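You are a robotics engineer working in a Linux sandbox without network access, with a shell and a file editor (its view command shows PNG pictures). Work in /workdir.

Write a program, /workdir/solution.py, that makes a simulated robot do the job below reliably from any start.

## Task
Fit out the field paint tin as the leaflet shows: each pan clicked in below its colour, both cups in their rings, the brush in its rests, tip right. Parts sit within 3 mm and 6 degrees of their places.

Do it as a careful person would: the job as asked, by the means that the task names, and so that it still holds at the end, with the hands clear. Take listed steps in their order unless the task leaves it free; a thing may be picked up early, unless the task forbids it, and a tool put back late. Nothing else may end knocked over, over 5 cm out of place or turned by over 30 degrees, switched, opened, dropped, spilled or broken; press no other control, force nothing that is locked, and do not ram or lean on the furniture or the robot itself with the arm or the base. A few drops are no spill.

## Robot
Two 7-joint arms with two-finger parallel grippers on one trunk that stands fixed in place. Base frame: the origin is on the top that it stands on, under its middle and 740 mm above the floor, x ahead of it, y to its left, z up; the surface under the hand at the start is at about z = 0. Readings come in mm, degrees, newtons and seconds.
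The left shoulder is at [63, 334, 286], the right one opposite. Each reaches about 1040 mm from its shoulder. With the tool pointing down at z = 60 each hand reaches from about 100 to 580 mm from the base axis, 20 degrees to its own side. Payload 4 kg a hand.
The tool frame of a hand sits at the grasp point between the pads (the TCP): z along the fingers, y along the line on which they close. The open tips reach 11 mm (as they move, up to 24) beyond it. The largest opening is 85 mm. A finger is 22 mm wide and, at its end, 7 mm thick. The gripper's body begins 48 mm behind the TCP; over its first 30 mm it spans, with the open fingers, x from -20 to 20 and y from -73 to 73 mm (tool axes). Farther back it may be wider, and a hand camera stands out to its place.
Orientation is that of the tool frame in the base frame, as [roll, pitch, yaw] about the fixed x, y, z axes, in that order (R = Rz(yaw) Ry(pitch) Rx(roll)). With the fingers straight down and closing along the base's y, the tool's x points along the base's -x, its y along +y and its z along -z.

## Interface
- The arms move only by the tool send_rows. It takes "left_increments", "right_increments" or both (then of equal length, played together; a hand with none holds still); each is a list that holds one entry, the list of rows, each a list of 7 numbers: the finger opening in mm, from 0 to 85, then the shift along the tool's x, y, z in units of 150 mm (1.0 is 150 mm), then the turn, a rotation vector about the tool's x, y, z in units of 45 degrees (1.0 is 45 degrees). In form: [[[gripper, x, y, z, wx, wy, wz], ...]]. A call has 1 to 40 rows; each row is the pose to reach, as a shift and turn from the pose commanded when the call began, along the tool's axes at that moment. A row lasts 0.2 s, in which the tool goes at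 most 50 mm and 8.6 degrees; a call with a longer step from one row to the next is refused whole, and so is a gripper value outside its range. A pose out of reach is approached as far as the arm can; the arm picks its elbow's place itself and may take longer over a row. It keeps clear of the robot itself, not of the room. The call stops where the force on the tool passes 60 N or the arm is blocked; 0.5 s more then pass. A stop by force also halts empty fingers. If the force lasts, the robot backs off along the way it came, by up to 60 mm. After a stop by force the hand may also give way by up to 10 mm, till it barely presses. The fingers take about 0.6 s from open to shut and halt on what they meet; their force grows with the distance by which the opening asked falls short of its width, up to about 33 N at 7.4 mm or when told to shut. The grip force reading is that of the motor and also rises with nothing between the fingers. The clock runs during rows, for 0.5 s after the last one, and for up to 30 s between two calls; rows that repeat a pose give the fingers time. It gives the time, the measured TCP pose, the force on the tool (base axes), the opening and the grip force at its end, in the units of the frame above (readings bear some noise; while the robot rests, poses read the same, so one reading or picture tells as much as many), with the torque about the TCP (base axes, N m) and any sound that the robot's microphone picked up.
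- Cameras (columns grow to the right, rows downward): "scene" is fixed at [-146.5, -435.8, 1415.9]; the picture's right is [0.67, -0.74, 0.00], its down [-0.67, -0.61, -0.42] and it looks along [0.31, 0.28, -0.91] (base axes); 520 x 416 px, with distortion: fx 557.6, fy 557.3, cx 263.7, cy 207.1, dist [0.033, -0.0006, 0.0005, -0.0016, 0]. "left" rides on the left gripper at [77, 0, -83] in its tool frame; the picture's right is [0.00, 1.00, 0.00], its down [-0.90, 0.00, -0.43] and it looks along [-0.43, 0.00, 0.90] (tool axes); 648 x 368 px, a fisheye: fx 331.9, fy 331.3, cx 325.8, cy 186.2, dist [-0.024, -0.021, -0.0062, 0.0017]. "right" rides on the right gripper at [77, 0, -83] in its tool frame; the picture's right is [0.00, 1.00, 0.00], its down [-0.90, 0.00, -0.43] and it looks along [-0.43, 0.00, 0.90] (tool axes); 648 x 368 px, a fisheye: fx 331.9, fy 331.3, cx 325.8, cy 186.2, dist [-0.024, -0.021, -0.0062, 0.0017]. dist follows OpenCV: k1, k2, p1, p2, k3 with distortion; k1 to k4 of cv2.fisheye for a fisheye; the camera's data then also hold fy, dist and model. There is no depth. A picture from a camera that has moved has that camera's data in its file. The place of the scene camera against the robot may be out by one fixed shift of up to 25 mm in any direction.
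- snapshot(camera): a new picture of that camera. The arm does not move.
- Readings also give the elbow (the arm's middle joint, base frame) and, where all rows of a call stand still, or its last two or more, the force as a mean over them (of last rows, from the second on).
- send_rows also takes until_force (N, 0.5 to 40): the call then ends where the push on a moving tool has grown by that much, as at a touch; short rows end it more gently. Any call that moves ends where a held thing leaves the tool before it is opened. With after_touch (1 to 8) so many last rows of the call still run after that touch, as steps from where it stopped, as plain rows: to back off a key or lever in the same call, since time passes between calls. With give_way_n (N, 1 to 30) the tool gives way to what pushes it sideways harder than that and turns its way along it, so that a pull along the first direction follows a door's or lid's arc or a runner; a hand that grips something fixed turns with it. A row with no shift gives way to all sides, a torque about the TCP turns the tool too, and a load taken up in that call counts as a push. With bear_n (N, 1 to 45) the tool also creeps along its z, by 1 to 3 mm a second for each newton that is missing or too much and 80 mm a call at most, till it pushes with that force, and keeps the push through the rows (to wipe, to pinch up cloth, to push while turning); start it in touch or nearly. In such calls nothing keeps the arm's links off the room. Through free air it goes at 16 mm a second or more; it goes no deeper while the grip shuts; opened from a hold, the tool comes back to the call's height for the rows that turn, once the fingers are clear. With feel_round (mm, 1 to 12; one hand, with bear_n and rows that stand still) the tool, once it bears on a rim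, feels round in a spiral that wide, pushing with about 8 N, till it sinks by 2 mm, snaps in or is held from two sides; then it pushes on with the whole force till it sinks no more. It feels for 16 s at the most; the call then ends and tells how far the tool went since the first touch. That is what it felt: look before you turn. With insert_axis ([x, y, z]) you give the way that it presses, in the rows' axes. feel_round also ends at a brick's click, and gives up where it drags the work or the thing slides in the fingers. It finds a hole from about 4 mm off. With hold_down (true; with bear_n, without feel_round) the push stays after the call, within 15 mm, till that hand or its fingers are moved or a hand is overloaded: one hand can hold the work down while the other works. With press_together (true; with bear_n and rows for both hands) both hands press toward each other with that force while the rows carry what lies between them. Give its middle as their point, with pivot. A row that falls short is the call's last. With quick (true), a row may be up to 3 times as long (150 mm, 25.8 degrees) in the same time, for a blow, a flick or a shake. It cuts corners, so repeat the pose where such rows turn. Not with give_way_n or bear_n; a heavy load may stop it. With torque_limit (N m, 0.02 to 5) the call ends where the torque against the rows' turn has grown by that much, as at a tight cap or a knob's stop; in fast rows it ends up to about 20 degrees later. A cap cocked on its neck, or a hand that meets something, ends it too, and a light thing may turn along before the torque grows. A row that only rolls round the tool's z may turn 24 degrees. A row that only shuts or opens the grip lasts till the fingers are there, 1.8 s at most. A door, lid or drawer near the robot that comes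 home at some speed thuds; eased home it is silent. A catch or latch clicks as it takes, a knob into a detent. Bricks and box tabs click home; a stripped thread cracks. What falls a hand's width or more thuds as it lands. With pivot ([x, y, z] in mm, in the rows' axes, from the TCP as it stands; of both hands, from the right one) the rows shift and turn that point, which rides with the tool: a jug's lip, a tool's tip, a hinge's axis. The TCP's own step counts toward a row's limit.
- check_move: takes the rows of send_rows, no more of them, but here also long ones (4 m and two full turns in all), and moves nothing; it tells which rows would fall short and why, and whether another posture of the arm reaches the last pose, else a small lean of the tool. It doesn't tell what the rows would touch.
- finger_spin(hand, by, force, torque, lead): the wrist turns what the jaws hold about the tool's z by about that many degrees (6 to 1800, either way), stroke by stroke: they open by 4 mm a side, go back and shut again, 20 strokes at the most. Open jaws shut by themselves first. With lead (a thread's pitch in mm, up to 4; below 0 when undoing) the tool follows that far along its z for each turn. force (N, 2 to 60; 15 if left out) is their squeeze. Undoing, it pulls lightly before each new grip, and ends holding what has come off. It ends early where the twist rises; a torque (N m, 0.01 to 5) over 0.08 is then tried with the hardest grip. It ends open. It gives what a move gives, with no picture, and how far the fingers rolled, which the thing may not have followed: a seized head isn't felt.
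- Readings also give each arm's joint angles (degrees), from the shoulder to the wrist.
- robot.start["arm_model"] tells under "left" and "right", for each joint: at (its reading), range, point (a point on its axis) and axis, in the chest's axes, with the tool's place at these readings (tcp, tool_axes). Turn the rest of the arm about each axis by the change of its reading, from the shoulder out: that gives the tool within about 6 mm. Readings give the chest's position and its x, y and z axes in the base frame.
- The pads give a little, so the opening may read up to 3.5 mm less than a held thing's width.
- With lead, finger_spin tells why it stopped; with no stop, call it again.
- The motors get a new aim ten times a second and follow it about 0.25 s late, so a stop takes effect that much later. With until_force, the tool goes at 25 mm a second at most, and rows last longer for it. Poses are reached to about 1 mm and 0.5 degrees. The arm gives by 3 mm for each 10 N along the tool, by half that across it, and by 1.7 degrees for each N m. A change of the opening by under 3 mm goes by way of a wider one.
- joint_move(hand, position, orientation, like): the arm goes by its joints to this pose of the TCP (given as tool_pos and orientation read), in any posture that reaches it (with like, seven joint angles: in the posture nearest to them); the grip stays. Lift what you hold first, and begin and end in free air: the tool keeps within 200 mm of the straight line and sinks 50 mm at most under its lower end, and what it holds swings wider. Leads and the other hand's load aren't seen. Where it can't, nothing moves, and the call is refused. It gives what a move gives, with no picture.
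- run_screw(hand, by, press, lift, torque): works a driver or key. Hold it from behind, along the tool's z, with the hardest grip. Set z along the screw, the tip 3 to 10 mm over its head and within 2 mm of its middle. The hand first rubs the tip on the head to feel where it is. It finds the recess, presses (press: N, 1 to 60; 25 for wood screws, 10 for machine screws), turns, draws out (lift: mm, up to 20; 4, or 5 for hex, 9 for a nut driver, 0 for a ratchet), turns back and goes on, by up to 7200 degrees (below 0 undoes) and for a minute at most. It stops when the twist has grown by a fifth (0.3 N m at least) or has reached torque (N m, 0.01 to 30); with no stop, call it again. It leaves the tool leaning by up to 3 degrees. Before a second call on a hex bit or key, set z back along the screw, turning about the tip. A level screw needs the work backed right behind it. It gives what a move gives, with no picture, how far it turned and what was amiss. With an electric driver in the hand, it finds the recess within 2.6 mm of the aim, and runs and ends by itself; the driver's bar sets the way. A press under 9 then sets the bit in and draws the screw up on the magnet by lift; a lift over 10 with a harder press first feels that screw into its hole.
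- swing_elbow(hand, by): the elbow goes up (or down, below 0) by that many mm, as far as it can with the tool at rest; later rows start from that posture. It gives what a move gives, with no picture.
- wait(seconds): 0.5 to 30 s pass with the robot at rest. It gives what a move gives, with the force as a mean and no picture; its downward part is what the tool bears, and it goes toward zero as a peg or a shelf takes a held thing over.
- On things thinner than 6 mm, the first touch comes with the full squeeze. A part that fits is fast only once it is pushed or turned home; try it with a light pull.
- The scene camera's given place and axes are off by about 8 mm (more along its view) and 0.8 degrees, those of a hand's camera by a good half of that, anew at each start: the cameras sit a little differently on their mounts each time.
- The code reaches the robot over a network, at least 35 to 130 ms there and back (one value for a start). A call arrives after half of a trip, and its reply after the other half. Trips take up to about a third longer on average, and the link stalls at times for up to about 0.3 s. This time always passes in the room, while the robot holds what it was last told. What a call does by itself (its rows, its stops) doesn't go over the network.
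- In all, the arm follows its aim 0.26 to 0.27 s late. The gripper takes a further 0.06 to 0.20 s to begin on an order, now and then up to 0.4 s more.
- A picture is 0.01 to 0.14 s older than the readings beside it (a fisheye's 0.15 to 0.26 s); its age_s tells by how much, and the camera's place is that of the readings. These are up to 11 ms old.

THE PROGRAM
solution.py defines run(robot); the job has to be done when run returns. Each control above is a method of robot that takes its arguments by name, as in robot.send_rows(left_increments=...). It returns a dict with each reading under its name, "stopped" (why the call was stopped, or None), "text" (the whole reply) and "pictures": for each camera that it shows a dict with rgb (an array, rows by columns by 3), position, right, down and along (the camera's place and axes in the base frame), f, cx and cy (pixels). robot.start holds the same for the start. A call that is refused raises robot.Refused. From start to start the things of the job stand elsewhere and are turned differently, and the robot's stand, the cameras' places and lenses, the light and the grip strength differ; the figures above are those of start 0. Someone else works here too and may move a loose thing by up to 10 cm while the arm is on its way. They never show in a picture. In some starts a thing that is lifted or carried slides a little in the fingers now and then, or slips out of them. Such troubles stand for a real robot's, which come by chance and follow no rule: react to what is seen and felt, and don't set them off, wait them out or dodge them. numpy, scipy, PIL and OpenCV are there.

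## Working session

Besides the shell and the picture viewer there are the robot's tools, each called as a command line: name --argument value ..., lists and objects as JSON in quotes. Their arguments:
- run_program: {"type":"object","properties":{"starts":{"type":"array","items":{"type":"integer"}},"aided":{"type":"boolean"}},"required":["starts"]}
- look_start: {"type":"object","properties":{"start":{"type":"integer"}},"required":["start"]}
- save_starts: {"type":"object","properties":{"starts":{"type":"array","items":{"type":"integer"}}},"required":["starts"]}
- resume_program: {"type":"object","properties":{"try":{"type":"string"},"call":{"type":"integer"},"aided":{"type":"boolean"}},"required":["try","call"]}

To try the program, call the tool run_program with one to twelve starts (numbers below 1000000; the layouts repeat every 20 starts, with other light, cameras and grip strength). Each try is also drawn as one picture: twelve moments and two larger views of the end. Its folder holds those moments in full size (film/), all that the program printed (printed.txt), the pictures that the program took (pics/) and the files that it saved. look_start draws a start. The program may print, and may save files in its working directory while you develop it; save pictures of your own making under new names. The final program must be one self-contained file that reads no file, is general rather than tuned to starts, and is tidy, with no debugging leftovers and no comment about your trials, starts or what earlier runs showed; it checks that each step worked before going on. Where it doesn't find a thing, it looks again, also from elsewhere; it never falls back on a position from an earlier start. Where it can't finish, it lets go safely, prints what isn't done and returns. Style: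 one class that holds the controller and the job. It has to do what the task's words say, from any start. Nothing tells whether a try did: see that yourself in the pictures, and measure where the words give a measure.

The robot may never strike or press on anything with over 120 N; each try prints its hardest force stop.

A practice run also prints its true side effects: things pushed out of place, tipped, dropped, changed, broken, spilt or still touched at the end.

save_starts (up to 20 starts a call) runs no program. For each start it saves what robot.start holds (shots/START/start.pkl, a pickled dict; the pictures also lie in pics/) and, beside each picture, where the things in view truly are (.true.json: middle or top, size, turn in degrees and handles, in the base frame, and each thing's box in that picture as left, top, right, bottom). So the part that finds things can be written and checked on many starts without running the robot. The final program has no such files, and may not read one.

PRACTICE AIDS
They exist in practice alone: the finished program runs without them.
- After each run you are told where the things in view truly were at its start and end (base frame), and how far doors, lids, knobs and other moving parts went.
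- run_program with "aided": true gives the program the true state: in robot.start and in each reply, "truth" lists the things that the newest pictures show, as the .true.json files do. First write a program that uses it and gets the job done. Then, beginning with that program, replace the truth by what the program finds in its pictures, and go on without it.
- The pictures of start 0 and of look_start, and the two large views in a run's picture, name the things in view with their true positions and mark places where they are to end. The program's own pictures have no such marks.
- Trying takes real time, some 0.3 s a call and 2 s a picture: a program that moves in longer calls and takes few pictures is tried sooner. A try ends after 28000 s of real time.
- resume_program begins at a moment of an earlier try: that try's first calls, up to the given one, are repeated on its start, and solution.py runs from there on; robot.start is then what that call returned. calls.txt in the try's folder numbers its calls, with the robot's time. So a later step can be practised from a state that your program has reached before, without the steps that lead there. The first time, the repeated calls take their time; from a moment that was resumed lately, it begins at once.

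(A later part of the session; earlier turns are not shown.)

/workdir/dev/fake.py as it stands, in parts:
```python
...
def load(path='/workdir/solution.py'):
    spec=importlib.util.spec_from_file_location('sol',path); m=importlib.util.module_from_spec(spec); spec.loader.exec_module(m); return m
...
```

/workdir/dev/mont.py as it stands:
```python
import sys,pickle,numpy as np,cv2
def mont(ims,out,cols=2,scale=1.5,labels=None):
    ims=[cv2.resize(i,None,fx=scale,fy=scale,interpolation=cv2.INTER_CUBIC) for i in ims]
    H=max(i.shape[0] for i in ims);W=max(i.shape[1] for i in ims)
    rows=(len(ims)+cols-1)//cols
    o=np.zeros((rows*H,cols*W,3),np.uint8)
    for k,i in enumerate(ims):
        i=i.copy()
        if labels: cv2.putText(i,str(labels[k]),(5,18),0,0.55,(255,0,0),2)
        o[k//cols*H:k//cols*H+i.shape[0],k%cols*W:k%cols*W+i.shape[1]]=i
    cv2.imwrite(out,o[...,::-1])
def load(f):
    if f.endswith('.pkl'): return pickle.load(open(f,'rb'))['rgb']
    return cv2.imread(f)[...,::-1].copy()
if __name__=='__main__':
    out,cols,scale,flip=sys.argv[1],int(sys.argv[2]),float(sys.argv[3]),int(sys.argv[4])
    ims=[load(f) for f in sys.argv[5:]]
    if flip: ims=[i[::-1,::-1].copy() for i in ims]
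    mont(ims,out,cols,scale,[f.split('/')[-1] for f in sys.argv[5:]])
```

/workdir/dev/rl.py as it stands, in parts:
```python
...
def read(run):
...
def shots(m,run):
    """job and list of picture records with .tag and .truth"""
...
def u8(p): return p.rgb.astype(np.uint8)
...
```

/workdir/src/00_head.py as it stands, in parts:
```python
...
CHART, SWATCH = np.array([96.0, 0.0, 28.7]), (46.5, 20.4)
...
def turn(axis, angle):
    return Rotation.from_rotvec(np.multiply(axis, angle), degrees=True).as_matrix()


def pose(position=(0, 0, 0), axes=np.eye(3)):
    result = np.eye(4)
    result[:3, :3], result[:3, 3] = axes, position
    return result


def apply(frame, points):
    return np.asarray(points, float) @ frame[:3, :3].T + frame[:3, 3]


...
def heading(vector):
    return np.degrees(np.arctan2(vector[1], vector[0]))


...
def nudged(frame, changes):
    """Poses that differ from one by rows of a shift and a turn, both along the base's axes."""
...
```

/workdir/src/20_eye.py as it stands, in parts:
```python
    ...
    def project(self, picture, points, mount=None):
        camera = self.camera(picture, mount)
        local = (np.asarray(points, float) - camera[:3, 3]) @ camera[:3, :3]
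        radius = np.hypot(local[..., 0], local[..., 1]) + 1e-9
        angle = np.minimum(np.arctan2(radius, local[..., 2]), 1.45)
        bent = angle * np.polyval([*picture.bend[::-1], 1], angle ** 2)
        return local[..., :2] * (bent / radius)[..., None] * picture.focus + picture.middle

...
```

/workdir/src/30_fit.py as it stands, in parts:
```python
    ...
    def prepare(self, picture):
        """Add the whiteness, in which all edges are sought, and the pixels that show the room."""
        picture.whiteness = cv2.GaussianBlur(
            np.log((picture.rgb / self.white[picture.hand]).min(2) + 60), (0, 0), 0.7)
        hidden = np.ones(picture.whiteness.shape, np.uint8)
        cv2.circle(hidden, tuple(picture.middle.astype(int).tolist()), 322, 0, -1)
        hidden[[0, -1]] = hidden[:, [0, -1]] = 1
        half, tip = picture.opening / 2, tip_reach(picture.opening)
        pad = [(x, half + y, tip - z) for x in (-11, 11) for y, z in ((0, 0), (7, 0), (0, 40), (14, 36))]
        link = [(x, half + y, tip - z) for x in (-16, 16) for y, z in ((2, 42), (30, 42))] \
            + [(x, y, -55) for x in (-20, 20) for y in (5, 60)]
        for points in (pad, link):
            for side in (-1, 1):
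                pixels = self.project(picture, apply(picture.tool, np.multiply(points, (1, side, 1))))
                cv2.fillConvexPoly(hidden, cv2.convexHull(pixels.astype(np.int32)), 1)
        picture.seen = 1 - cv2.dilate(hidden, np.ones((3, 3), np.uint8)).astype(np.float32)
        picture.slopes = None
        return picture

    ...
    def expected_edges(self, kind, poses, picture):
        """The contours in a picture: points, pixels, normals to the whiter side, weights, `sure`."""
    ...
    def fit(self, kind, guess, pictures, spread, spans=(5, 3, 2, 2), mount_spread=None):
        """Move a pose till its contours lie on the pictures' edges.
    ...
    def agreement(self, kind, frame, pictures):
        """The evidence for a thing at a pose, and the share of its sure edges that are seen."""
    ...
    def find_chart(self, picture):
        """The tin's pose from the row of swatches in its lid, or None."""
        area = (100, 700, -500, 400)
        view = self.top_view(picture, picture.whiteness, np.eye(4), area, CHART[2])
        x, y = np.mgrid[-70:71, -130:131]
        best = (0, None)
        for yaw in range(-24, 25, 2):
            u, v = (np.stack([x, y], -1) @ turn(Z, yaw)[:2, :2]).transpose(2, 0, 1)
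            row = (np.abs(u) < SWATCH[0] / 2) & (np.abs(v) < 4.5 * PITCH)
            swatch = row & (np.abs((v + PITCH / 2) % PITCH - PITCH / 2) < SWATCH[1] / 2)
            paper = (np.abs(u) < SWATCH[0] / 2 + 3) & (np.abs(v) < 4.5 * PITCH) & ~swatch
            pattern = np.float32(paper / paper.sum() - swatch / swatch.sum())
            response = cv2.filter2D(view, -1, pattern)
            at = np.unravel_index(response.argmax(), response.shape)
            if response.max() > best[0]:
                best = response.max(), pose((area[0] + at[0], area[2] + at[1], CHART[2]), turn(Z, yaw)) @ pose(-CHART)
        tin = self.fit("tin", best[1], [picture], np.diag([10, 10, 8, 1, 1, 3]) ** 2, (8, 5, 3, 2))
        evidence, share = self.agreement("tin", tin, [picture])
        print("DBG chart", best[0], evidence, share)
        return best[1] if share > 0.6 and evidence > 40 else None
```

```bash
cd /workdir; cat > dev/t_cal.py <<'E'
from rl import *
import time
m=load()
SUB=[(0,1,2,3,4,5),(0,1,3,4),(0,1,4),(0,3,4),(0,1,4,5),(0,3,4,5),(3,4),(0,4)]
out={}; E={s:[] for s in SUB}
for s in (102,107,113,114,119,108):
    j,P=shots(m,s); tr=[t for t in P[0].truth if t['name']=='field paint tin'][0]['centre']
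    T0=j.find_chart(j.prepare(P[1]))
    for h in ('right','left'):
        C=[p for p in P if p.tag=='cal' and p.hand==h]
        for sub in SUB:
            j.mount[h]=np.zeros(6); D=[j.prepare(C[i]) for i in sub]; t=time.time()
            S=np.diag([15,15,1,.1,.1,3])**2; ms=np.array([4,4,4,.6,.6,.6])
            T=j.fit('tin',T0,D[:1],S,(24,12,6,3),ms)
            T=j.fit('tin',m.pose([*T[:2,3],0],m.turn(m.Z,m.heading(T[:3,0]))),D,S,(24,24,12,6,3,2,2),ms)
            if sub==SUB[0]:
                ref=j.mount[h].copy(); out[s,h]=ref
                print(s,h,T[:3,3]-[*tr[:2],0],m.Rotation.from_matrix(T[:3,:3]).as_rotvec(degrees=True),ref,[round(j.agreement('tin',T,[d])[1],2) for d in D],round(time.time()-t,2))
            # effect on a point 130 mm along the sight
            d=j.mount[h]-ref; e=d[:3]+np.cross(np.radians(d[3:]),[0,25,125])
            E[sub].append(np.r_[T[:3,3]-[*tr[:2],0],m.heading(T[:3,0]),e])
for sub in SUB: print(sub,np.abs(E[sub]).max(0),np.sqrt((np.array(E[sub])**2).mean(0)))
pickle.dump(out,open('/workdir/dev/mounts.pkl','wb'))
E
python3 dev/t_cal.py
```

```text
DBG chart 0.4502924 63.47255432562123 0.9810197590385767
102 right [ 0.29 -0.02 -0.05] [ 0.02 -0.01 -0.02] [-0.45  0.94 -4.08  0.06  0.06  0.43] [np.float64(0.98), np.float64(0.99), np.float64(0.99), np.float64(0.99), np.float64(0.99), np.float64(0.99)] 0.05
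102 left [0.39 0.22 0.36] [-0.02 -0.03  0.13] [-0.24  1.58  6.45  0.16  0.14 -0.72] [np.float64(0.98), np.float64(0.99), np.float64(0.99), np.float64(0.99), np.float64(0.99), np.float64(0.99)] 0.05
DBG chart 0.44810084 58.597348464448224 0.9845528676860561
107 right [ 0.09 -0.41  0.24] [ 0.06 -0.01  0.21] [ 0.16  6.8   3.3   0.12 -0.1  -0.11] [np.float64(0.95), np.float64(0.99), np.float64(0.99), np.float64(0.98), np.float64(0.99), np.float64(0.99)] 0.06
107 left [0.47 0.48 0.15] [-0.08 -0.05 -0.26] [ 0.86  0.13 -3.97  0.08  0.13  0.37] [np.float64(0.98), np.float64(0.99), np.float64(0.98), np.float64(0.99), np.float64(0.99), np.float64(0.99)] 0.05
DBG chart 0.3882111 53.630922443200475 0.9781928590157665
113 right [-0.83 -0.46  0.03] [-0.08 -0.01  0.16] [ 3.54 -1.67 -2.32  0.19 -0.16  0.53] [np.float64(0.98), np.float64(0.99), np.float64(0.99), np.float64(0.99), np.float64(0.99), np.float64(0.99)] 0.05
113 left [-0.75 -0.31  0.46] [-0.06 -0.02 -0.16] [-3.55  3.73  0.58 -0.02  0.13 -0.21] [np.float64(0.98), np.float64(0.98), np.float64(0.98), np.float64(0.97), np.float64(0.97), np.float64(0.98)] 0.05
DBG chart 0.47726843 54.56754872421161 0.9857698410639488
114 right [-0.8  -0.41 -0.07] [-0.01  0.02  0.35] [-1.92 -3.89  0.88 -0.1   0.09 -0.99] [np.float64(0.99), np.float64(0.99), np.float64(0.99), np.float64(0.99), np.float64(0.99), np.float64(0.99)] 0.05
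114 left [-0.63 -0.44 -0.01] [-0.03  0.    0.13] [-4.2  -0.17 -7.1  -0.19 -0.17  0.08] [np.float64(0.98), np.float64(0.99), np.float64(0.97), np.float64(0.99), np.float64(0.99), np.float64(0.99)] 0.05
DBG chart 0.44963732 60.631828152479216 0.9866126578218783
119 right [-17.2   -0.8    0.23] [-0.04 -0.02  0.82] [-1.49  2.24  5.36 -0.67  0.39 -0.21] [np.float64(0.55), np.float64(0.53), np.float64(0.56), np.float64(0.55), np.float64(0.57), np.float64(0.56)] 0.05
119 left [-0.14  1.13  0.23] [ 0.   -0.01 -0.17] [ 2.62 -0.77  3.32  0.14  0.25 -0.6 ] [np.float64(0.98), np.float64(0.97), np.float64(0.98), np.float64(0.98), np.float64(0.98), np.float64(0.99)] 0.05
DBG chart 0.4096576 51.86003366375436 0.9779140666048771
108 right [ -5.5  -22.22  -1.08] [0.04 0.03 1.3 ] [ 1.94 -3.43  1.91 -0.67  0.68 -1.19] [np.float64(0.58), np.float64(0.07), np.float64(0.41), np.float64(0.3), np.float64(0.69), np.float64(0.9)] 0.05
108 left [ -0.65 -26.89   0.58] [-0.07 -0.02  0.92] [ 3.57 -0.41  3.05 -0.17 -0.23 -0.72] [np.float64(0.89), np.float64(0.98), np.float64(0.89), np.float64(0.84), np.float64(0.99), np.float64(0.93)] 0.05
(0, 1, 2, 3, 4, 5) [17.2  26.89  1.08  1.3   0.    0.    0.  ] [ 5.24 10.08  0.41  0.54  0.    0.    0.  ]
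(0, 1, 3, 4) [16.41 26.84 10.21  0.91  5.49  5.84 12.02] [5.59 9.52 2.98 0.36 1.59 1.69 3.49]
(0, 1, 4) [15.66 25.69  2.61  2.03  6.69  4.05  4.22] [ 5.38 10.45  0.83  0.7   1.96  1.18  1.27]
(0, 3, 4) [17.49 26.5   2.82  0.7   6.83  4.62  5.67] [5.83 9.63 0.88 0.29 2.09 1.38 2.1 ]
(0, 1, 4, 5) [15.56 25.45  0.78  0.83  6.79  2.84  0.64] [ 5.45 10.2   0.38  0.41  1.98  0.83  0.2 ]
(0, 3, 4, 5) [17.25 26.36  0.93  0.85  5.93  6.02  1.6 ] [5.68 9.71 0.42 0.4  1.8  1.79 0.65]
(3, 4) [17.52 26.06  0.34  0.71  4.25  2.4   5.46] [7.61 8.84 0.19 0.44 1.33 0.84 1.61]
(0, 4) [16.44 25.73  0.37  0.64  5.82  5.05  4.76] [5.62 9.09 0.21 0.4  1.93 1.54 1.54]
```

```bash
cd /workdir; cat > dev/t2.py <<'E'
from rl import *
m=load()
ims=[]
for s in (119,108,107):
    j,P=shots(m,s); tr=[t for t in P[0].truth if t['name']=='field paint tin'][0]['centre']
    T0=j.find_chart(j.prepare(P[1])); print(s,T0[:3,3]-[*tr[:2],0],m.heading(T0[:3,0]))
    for p in P[1:3]:
        j.prepare(p); im=u8(p).copy(); im[p.seen<.5]//=2; im[p.seen<.5,2]+=90
        for u in j.expected_edges('tin',T0[None],p)[1][0]: cv2.circle(im,tuple(u.round().astype(int).tolist()),0,(0,0,0),1)
        ims.append(im)
mont(ims,'/workdir/view/a.png',2,1.3)
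E
python3 dev/t2.py
```

```text
DBG chart 0.44963732 60.631828152479216 0.9866126578218783
119 [-10.  -1.   0.] 0.0
DBG chart 0.4096576 51.86003366375436 0.9779140666048771
108 [ -6. -11.   0.] 0.0
DBG chart 0.44810084 58.597348464448224 0.9845528676860561
107 [-7.  0.  0.] 0.0
```

View /workdir/view/a.png

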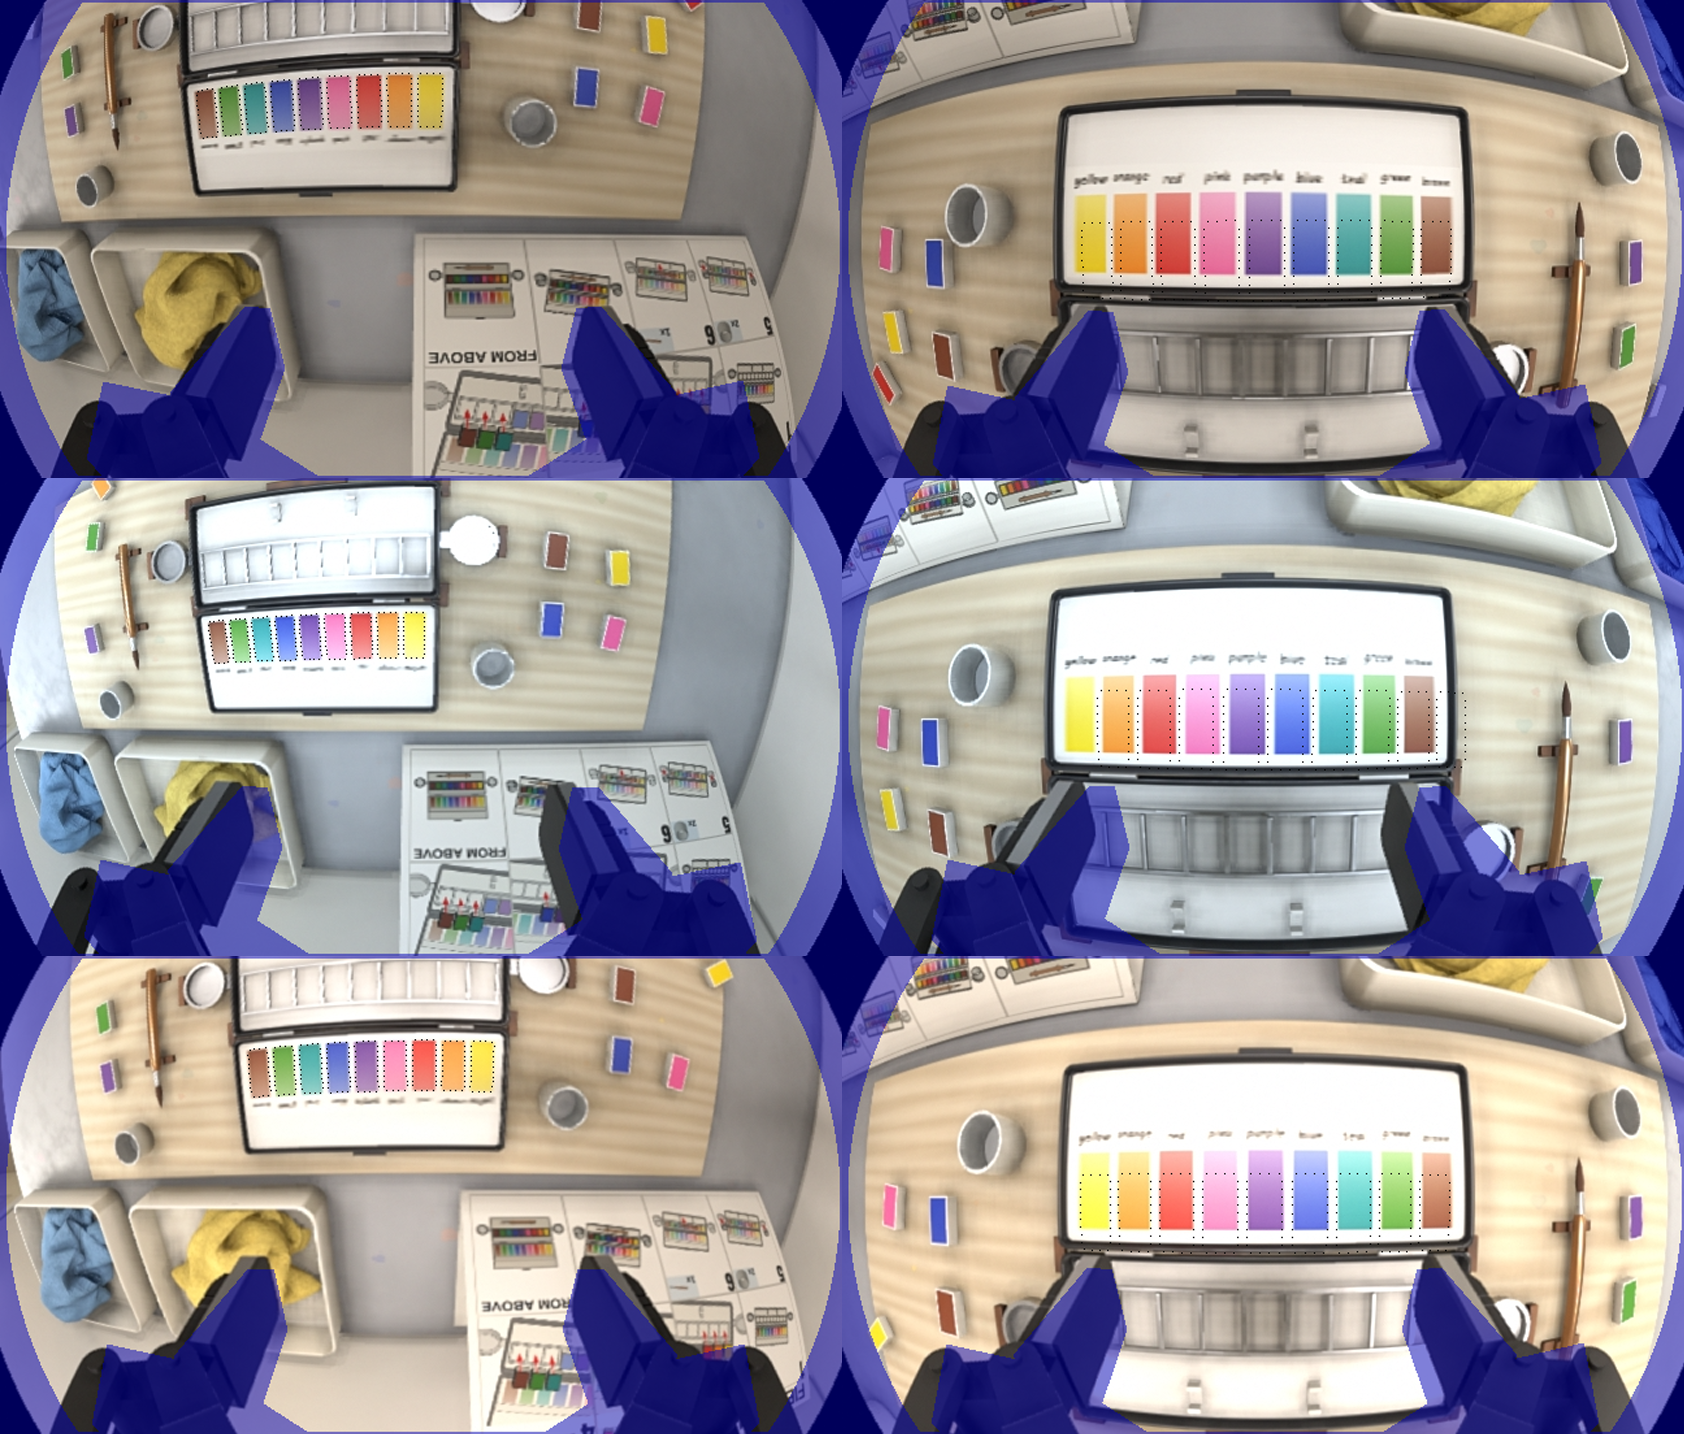

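```bash
cd /workdir; python3 - <<'E'
s=open('src/30_fit.py').read()
s=s.replace('''        print("DBG chart", best[0], evidence, share)
        return best[1] if share > 0.6 and evidence > 40 else None
''','''        return tin if share > 0.85 and evidence > 25 else None

    def solve_mount(self, pictures, charts):
        """Fit a camera's mount and the tin's pose to views of the chart; True if they all agree."""
        hand, marks = pictures[0].hand, self.models["tin"][::7, :3]
        found = [self.project(picture, apply(chart, marks)) for picture, chart in zip(pictures, charts)]
        level, mount_spread = np.array([20, 20, 1, 0.1, 0.1, 3]), np.repeat([4, 0.6], 3)
        guess = self.levelled(charts[0], 0)

        def errors(change):
            points = apply(nudged(guess, change[:6])[0], marks)
            return np.concatenate([(self.project(picture, points, change[6:]) - pixels).ravel()
                                   for picture, pixels in zip(pictures, found)]
                                  + [change[:6] / level, change[6:] / mount_spread])

        change = least_squares(errors, np.zeros(12), loss="soft_l1").x
        self.mount[hand] = change[6:]
        guess = self.levelled(nudged(guess, change[:6])[0], 0)
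        self.tin = self.fit("tin", guess, pictures, np.diag(level) ** 2, (4, 3, 2, 2), mount_spread)
        return all(self.agreement("tin", self.tin, [picture])[1] > 0.85 for picture in pictures)

    @staticmethod
    def levelled(frame, height):
        return pose((*frame[:2, 3], height), turn(Z, heading(frame[:3, 0])))
''')
s=s.replace('''        pad = [(x, half + y, tip - z) for x in (-11, 11) for y, z in ((0, 0), (7, 0), (0, 40), (14, 36))]
        link = [(x, half + y, tip - z) for x in (-16, 16) for y, z in ((2, 42), (30, 42))] \\
            + [(x, y, -55) for x in (-20, 20) for y in (5, 60)]''','''        pad = [(x, half + y, tip - z) for x in (-11, 11) for y, z in ((0, 0), (7.5, 0), (0, 38), (18, 32))]
        link = [(x, half + y, tip - z) for x in (-14, 14) for y, z in ((6, 40), (38, 42))] \\
            + [(x, y, -55) for x in (-18, 18) for y in (12, 75)]''')
open('src/30_fit.py','w').write(s)
s=open('dev/t_cal.py').read()
s=s.replace('''            S=np.diag([15,15,1,.1,.1,3])**2; ms=np.array([4,4,4,.6,.6,.6])
            T=j.fit('tin',T0,D[:1],S,(24,12,6,3),ms)
            T=j.fit('tin',m.pose([*T[:2,3],0],m.turn(m.Z,m.heading(T[:3,0]))),D,S,(24,24,12,6,3,2,2),ms)
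''','''            ok=j.solve_mount(D,[CH[i] for i in sub]); T=j.tin
            if not ok: print('not ok',s,h,sub)
''').replace('''        for sub in SUB:
            j.mount''','''        CH=[j.find_chart(j.prepare(c)) for c in C]; print([c is not None for c in CH])
        for sub in SUB:
            j.mount''').replace("[round(j.agreement('tin',T,[d])[1],2) for d in D]","np.array([j.agreement('tin',T,[d])[1] for d in D])").replace("E[sub].append(np.r_[T[:3,3]-[*tr[:2],0],m.heading(T[:3,0]),e])","E[sub].append(np.r_[T[:3,3]-Tr[:3,3],m.heading(T[:3,0])-m.heading(Tr[:3,0]),e])").replace("ref=j.mount[h].copy();","Tr=T; ref=j.mount[h].copy();").replace("out[s,h]=ref","out[s,h]=ref; out[s]=T").replace("(3,4),(0,4)]","(3,4),(0,4),(1,3,4),(1,4),(1,3,5),(1,4,5)]")
open('dev/t_cal.py','w').write(s)
E
cat src/00_head.py src/10_arm.py src/20_eye.py src/30_fit.py > solution.py; python3 dev/t_cal.py
```

```text
[True, True, True, True, True, True]
102 right [ 0.29 -0.01 -0.05] [ 0.02 -0.01 -0.02] [-0.45  0.94 -4.09  0.06  0.06  0.44] [0.98 0.99 0.99 0.99 0.99 0.99] 0.06
not ok 102 right (0, 1, 3, 4)
not ok 102 right (0, 3, 4)
not ok 102 right (0, 3, 4, 5)
not ok 102 right (0, 4)
not ok 102 right (1, 3, 4)
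not ok 102 right (1, 4)
[True, True, True, True, True, True]
not ok 102 left (0, 1, 2, 3, 4, 5)
102 left [-6.64 23.51  1.83] [ 0.15  0.02 -9.04] [18.24  6.96  9.92 -0.72 -5.09  8.32] [0.19 0.08 0.06 0.03 0.6  0.14] 0.12
not ok 102 left (0, 1, 3, 4)
not ok 102 left (0, 1, 4)
not ok 102 left (0, 3, 4)
not ok 102 left (0, 1, 4, 5)
not ok 102 left (0, 3, 4, 5)
not ok 102 left (1, 3, 4)
not ok 102 left (1, 4)
not ok 102 left (1, 3, 5)
not ok 102 left (1, 4, 5)
[True, True, True, True, True, True]
107 right [ 0.09 -0.39  0.24] [ 0.07 -0.    0.2 ] [ 0.17  6.81  3.3   0.13 -0.1  -0.1 ] [0.95 0.99 0.99 0.98 0.99 0.99] 0.06
not ok 107 right (0, 1, 3, 4)
not ok 107 right (0, 3, 4)
not ok 107 right (0, 3, 4, 5)
not ok 107 right (0, 4)
not ok 107 right (1, 3, 4)
not ok 107 right (1, 4)
not ok 107 right (1, 4, 5)
[True, True, True, True, True, True]
107 left [0.47 0.47 0.15] [-0.08 -0.05 -0.26] [ 0.86  0.13 -3.97  0.08  0.12  0.37] [0.98 0.99 0.98 0.99 0.99 0.99] 0.05
not ok 107 left (0, 1, 3, 4)
not ok 107 left (0, 3, 4)
not ok 107 left (0, 3, 4, 5)
not ok 107 left (0, 4)
not ok 107 left (1, 3, 4)
not ok 107 left (1, 4)
[True, True, True, True, True, True]
113 right [-0.83 -0.43  0.03] [-0.08 -0.01  0.14] [ 3.53 -1.68 -2.31  0.19 -0.16  0.55] [0.98 0.99 0.99 0.99 0.99 0.99] 0.08
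not ok 113 right (0, 1, 3, 4)
not ok 113 right (0, 3, 4)
not ok 113 right (0, 1, 4, 5)
not ok 113 right (0, 3, 4, 5)
not ok 113 right (0, 4)
not ok 113 right (1, 3, 4)
not ok 113 right (1, 4)
not ok 113 right (1, 3, 5)
not ok 113 right (1, 4, 5)
[True, True, True, True, True, True]
113 left [-0.75 -0.31  0.46] [-0.06 -0.02 -0.16] [-3.57  3.71  0.58 -0.02  0.13 -0.21] [0.98 0.98 0.98 0.97 0.97 0.98] 0.05
[True, True, True, True, True, True]
114 right [-0.8  -0.39 -0.08] [-0.01  0.01  0.35] [-1.93 -3.92  0.88 -0.11  0.09 -0.98] [0.99 0.99 0.99 0.99 0.99 0.99] 0.09
not ok 114 right (0, 1, 3, 4)
not ok 114 right (0, 3, 4)
not ok 114 right (0, 1, 4, 5)
not ok 114 right (0, 3, 4, 5)
not ok 114 right (0, 4)
not ok 114 right (1, 3, 4)
not ok 114 right (1, 4)
not ok 114 right (1, 3, 5)
not ok 114 right (1, 4, 5)
[True, True, True, True, True, True]
not ok 114 left (0, 1, 2, 3, 4, 5)
114 left [12.37 13.92 -1.54] [-0.03 -0.01 -0.64] [-15.51 -11.05 -12.32   0.22  -0.71   0.8 ] [0.56 0.06 0.2  0.99 0.87 0.12] 0.07
not ok 114 left (0, 1, 3, 4)
not ok 114 left (0, 3, 4)
not ok 114 left (0, 1, 4, 5)
not ok 114 left (0, 3, 4, 5)
not ok 114 left (0, 4)
not ok 114 left (1, 3, 4)
not ok 114 left (1, 4)
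not ok 114 left (1, 3, 5)
not ok 114 left (1, 4, 5)
[True, True, True, True, True, True]
119 right [0.2  0.35 0.13] [-0.03  0.01 -0.08] [-0.78  2.58  4.75 -0.66  0.33 -0.26] [0.99 0.87 0.94 0.97 0.92 0.96] 0.07
not ok 119 right (0, 1, 3, 4)
not ok 119 right (0, 1, 4)
not ok 119 right (0, 3, 4)
not ok 119 right (0, 1, 4, 5)
not ok 119 right (0, 3, 4, 5)
not ok 119 right (0, 4)
not ok 119 right (1, 3, 4)
not ok 119 right (1, 3, 5)
not ok 119 right (1, 4, 5)
[True, True, True, True, True, True]
not ok 119 left (0, 1, 2, 3, 4, 5)
119 left [-8.86 -7.88 -0.77] [-0.03  0.05  0.01] [11.5   5.72  0.07 -0.39  0.19 -0.72] [0.69 0.05 0.97 0.22 0.05 0.24] 0.07
not ok 119 left (0, 1, 3, 4)
not ok 119 left (0, 1, 4)
not ok 119 left (0, 1, 4, 5)
not ok 119 left (0, 3, 4, 5)
not ok 119 left (1, 3, 4)
not ok 119 left (1, 4)
not ok 119 left (1, 3, 5)
not ok 119 left (1, 4, 5)
[True, True, True, True, True, True]
108 right [-0.43 -0.21 -0.16] [-0.07  0.01  0.59] [ 7.61  3.44  0.97 -0.03  0.63 -0.42] [0.98 0.99 0.99 0.99 0.99 0.99] 0.06
not ok 108 right (0, 1, 3, 4)
not ok 108 right (0, 3, 4)
not ok 108 right (0, 3, 4, 5)
not ok 108 right (0, 4)
not ok 108 right (1, 3, 4)
not ok 108 right (1, 4)
not ok 108 right (1, 4, 5)
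[True, True, True, True, True, True]
108 left [-1.07 -0.75  0.56] [-0.09 -0.01  0.83] [ 3.62 -0.29  3.02 -0.13 -0.24 -0.63] [0.99 0.98 0.98 0.93 0.98 0.97] 0.06
not ok 108 left (0, 1, 4, 5)
not ok 108 left (0, 3, 4, 5)
not ok 108 left (1, 3, 5)
not ok 108 left (1, 4, 5)
(0, 1, 2, 3, 4, 5) [0. 0. 0. 0. 0. 0. 0.] [0. 0. 0. 0. 0. 0. 0.]
(0, 1, 3, 4) [10.69 11.96  8.67  1.45  8.46 17.16 13.91] [ 7.12  8.96  4.76  0.86  6.57 11.36  7.31]
(0, 1, 4) [12.93 33.    5.15  8.62 12.63 11.63 65.92] [ 6.21 10.64  2.27  2.54  4.27  5.29 28.58]
(0, 3, 4) [13.15 14.1   2.7   4.83 13.12 12.42 10.84] [10.38 10.34  1.8   1.46 10.67  9.57  4.79]
(0, 1, 4, 5) [ 6.56 23.48  3.32  8.74 10.97 17.93 57.46] [ 2.46 10.26  1.45  2.57  5.07  6.2  32.34]
(0, 3, 4, 5) [ 9.04 15.51  6.75  8.46 11.45 18.68 59.11] [ 6.34  6.26  3.86  2.55  5.97  7.09 31.32]
(3, 4) [13.26 14.54  1.54  8.89 13.1  11.57  6.91] [10.41 11.    0.67  2.61 10.52  8.96  5.17]
(0, 4) [11.87 21.99  1.47  8.58 11.88 11.86  7.01] [ 9.49 12.35  0.65  2.54  8.94  9.32  5.11]
(1, 3, 4) [10.68 25.01  4.26  7.49 15.19 23.03 17.24] [ 3.91 11.93  2.47  2.73  9.69 13.42  7.77]
(1, 4) [ 8.38 25.62  1.35  7.57  7.67 13.56  8.41] [ 3.68 13.38  0.67  2.28  3.52  9.75  3.06]
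(1, 3, 5) [ 8.53 21.62  2.54  8.28  5.73 13.76 34.8 ] [ 3.36  9.27  1.24  2.81  2.8   9.27 15.67]
(1, 4, 5) [ 4.01 21.96  1.68  8.41  3.58 10.64 53.03] [ 2.37 10.39  0.77  2.48  2.46  4.86 31.  ]
```

```bash
cd /workdir; python3 - <<'E'
s=open('src/30_fit.py').read()
a=s.index('    def solve_mount'); b=s.index('    @staticmethod\n    def levelled')
s=s[:a]+'''    def solve_mount(self, pictures):
        """Fit a camera's mount and the tin's pose to views of the chart; True if they all agree.

        The first view has to show the whole chart; each further one is turned a little more.
        """
        hand = pictures[0].hand
        self.mount[hand] = np.zeros(6)
        tin = self.find_chart(pictures[0])
        if tin is None:
            return False
        tin = self.levelled(tin @ pose(CHART), CHART[2]) @ pose(-CHART)
        for count in range(1, len(pictures) + 1):
            tin = self.fit("tin", self.levelled(tin, 0), pictures[:count], np.diag([20, 20, 1, 0.1, 0.1, 3]) ** 2,
                           (20, 20, 12, 6, 3, 2, 2), mount_spread=np.repeat([4, 0.6], 3))
        self.tin = self.levelled(tin, tin[2, 3])
        return all(self.agreement("tin", tin, [picture])[1] > 0.85 for picture in pictures)

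'''+s[b:]
open('src/30_fit.py','w').write(s)
s=open('dev/t_cal.py').read()
s=s.replace("j.solve_mount(D,[CH[i] for i in sub])","j.solve_mount(D)").replace("        CH=[j.find_chart(j.prepare(c)) for c in C]; print([c is not None for c in CH])\n","")
import re
s=re.sub(r"SUB=.*","SUB=[(0,1,2,3,4,5),(0,1,3,4),(0,1,4),(0,3,4),(0,1,4,5),(0,3,4,5),(0,4),(0,4,5),(0,2,4)]",s,1)
open('dev/t_cal.py','w').write(s)
E
cat src/00_head.py src/10_arm.py src/20_eye.py src/30_fit.py > solution.py; python3 dev/t_cal.py
```

```text
102 right [ 0.29 -0.01 -0.05] [ 0.    0.   -0.03] [-0.45  0.94 -4.09  0.06  0.06  0.44] [0.98 0.99 0.99 0.99 0.99 0.99] 0.51
102 left [0.39 0.23 0.36] [0.   0.   0.12] [-0.24  1.59  6.45  0.17  0.14 -0.71] [0.99 0.99 0.98 0.99 0.99 0.99] 0.5
107 right [ 0.09 -0.4   0.24] [0.   0.   0.21] [ 0.16  6.8   3.3   0.12 -0.1  -0.1 ] [0.95 0.99 0.99 0.98 0.99 0.99] 0.52
107 left [0.47 0.49 0.15] [ 0.    0.   -0.27] [ 0.86  0.14 -3.98  0.08  0.13  0.38] [0.98 0.99 0.98 0.99 0.99 0.99] 0.53
113 right [-0.83 -0.46  0.03] [0.   0.   0.15] [ 3.54 -1.67 -2.32  0.19 -0.16  0.53] [0.98 0.99 0.99 0.99 0.99 0.99] 0.52
113 left [-0.76 -0.33  0.46] [ 0.    0.   -0.15] [-3.56  3.73  0.59 -0.01  0.13 -0.21] [0.98 0.98 0.98 0.97 0.97 0.98] 0.5
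114 right [-0.8  -0.42 -0.07] [0.   0.   0.36] [-1.93 -3.89  0.89 -0.1   0.09 -1.  ] [0.99 0.99 0.99 0.99 0.99 0.99] 0.49
114 left [-0.63 -0.44 -0.01] [0.   0.   0.13] [-4.21 -0.17 -7.1  -0.19 -0.17  0.08] [0.98 0.99 0.97 0.99 0.99 0.99] 0.54
119 right [0.08 0.18 0.08] [0.  0.  0.1] [-0.7   2.73  5.59 -0.59  0.29 -0.41] [0.98 0.99 0.99 0.99 0.98 0.99] 0.51
119 left [-0.14  1.12  0.23] [ 0.    0.   -0.17] [ 2.62 -0.75  3.32  0.15  0.25 -0.6 ] [0.98 0.97 0.99 0.98 0.98 0.99] 0.48
108 right [-0.43 -0.2  -0.16] [0.   0.   0.59] [ 7.61  3.44  0.97 -0.03  0.63 -0.41] [0.98 0.99 0.99 0.99 0.99 0.99] 0.46
not ok 108 right (0, 4)
not ok 108 right (0, 4, 5)
not ok 108 right (0, 2, 4)
108 left [-1.07 -0.74  0.57] [0.   0.   0.83] [ 3.62 -0.29  3.02 -0.13 -0.24 -0.63] [0.99 0.97 0.97 0.95 0.98 0.98] 0.48
(0, 1, 2, 3, 4, 5) [0. 0. 0. 0. 0. 0. 0.] [0. 0. 0. 0. 0. 0. 0.]
(0, 1, 3, 4) [0.09 0.43 0.51 0.25 0.32 0.24 0.46] [0.04 0.17 0.28 0.11 0.13 0.15 0.27]
(0, 1, 4) [0.16 1.49 0.62 0.84 0.31 0.32 0.67] [0.08 0.88 0.33 0.47 0.2  0.15 0.39]
(0, 3, 4) [0.34 0.61 0.52 0.4  0.64 0.36 0.45] [0.12 0.23 0.33 0.15 0.24 0.22 0.29]
(0, 1, 4, 5) [0.12 1.33 0.2  0.77 0.34 0.17 0.15] [0.06 0.74 0.09 0.44 0.17 0.09 0.08]
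(0, 3, 4, 5) [0.39 0.62 0.19 0.42 0.61 0.19 0.2 ] [0.14 0.25 0.1  0.17 0.22 0.1  0.1 ]
(0, 4) [4.3  6.39 0.42 0.89 6.34 4.8  2.16] [1.25 2.06 0.25 0.48 1.85 1.4  0.67]
(0, 4, 5) [4.16 6.29 1.05 0.87 6.34 5.56 0.66] [1.21 1.97 0.32 0.43 1.84 1.61 0.22]
(0, 2, 4) [1.82 4.83 1.99 0.8  3.93 2.57 1.93] [0.54 1.52 0.65 0.33 1.15 0.75 0.66]<stdin>:25: DeprecationWarning: 'count' is passed as positional argument
```

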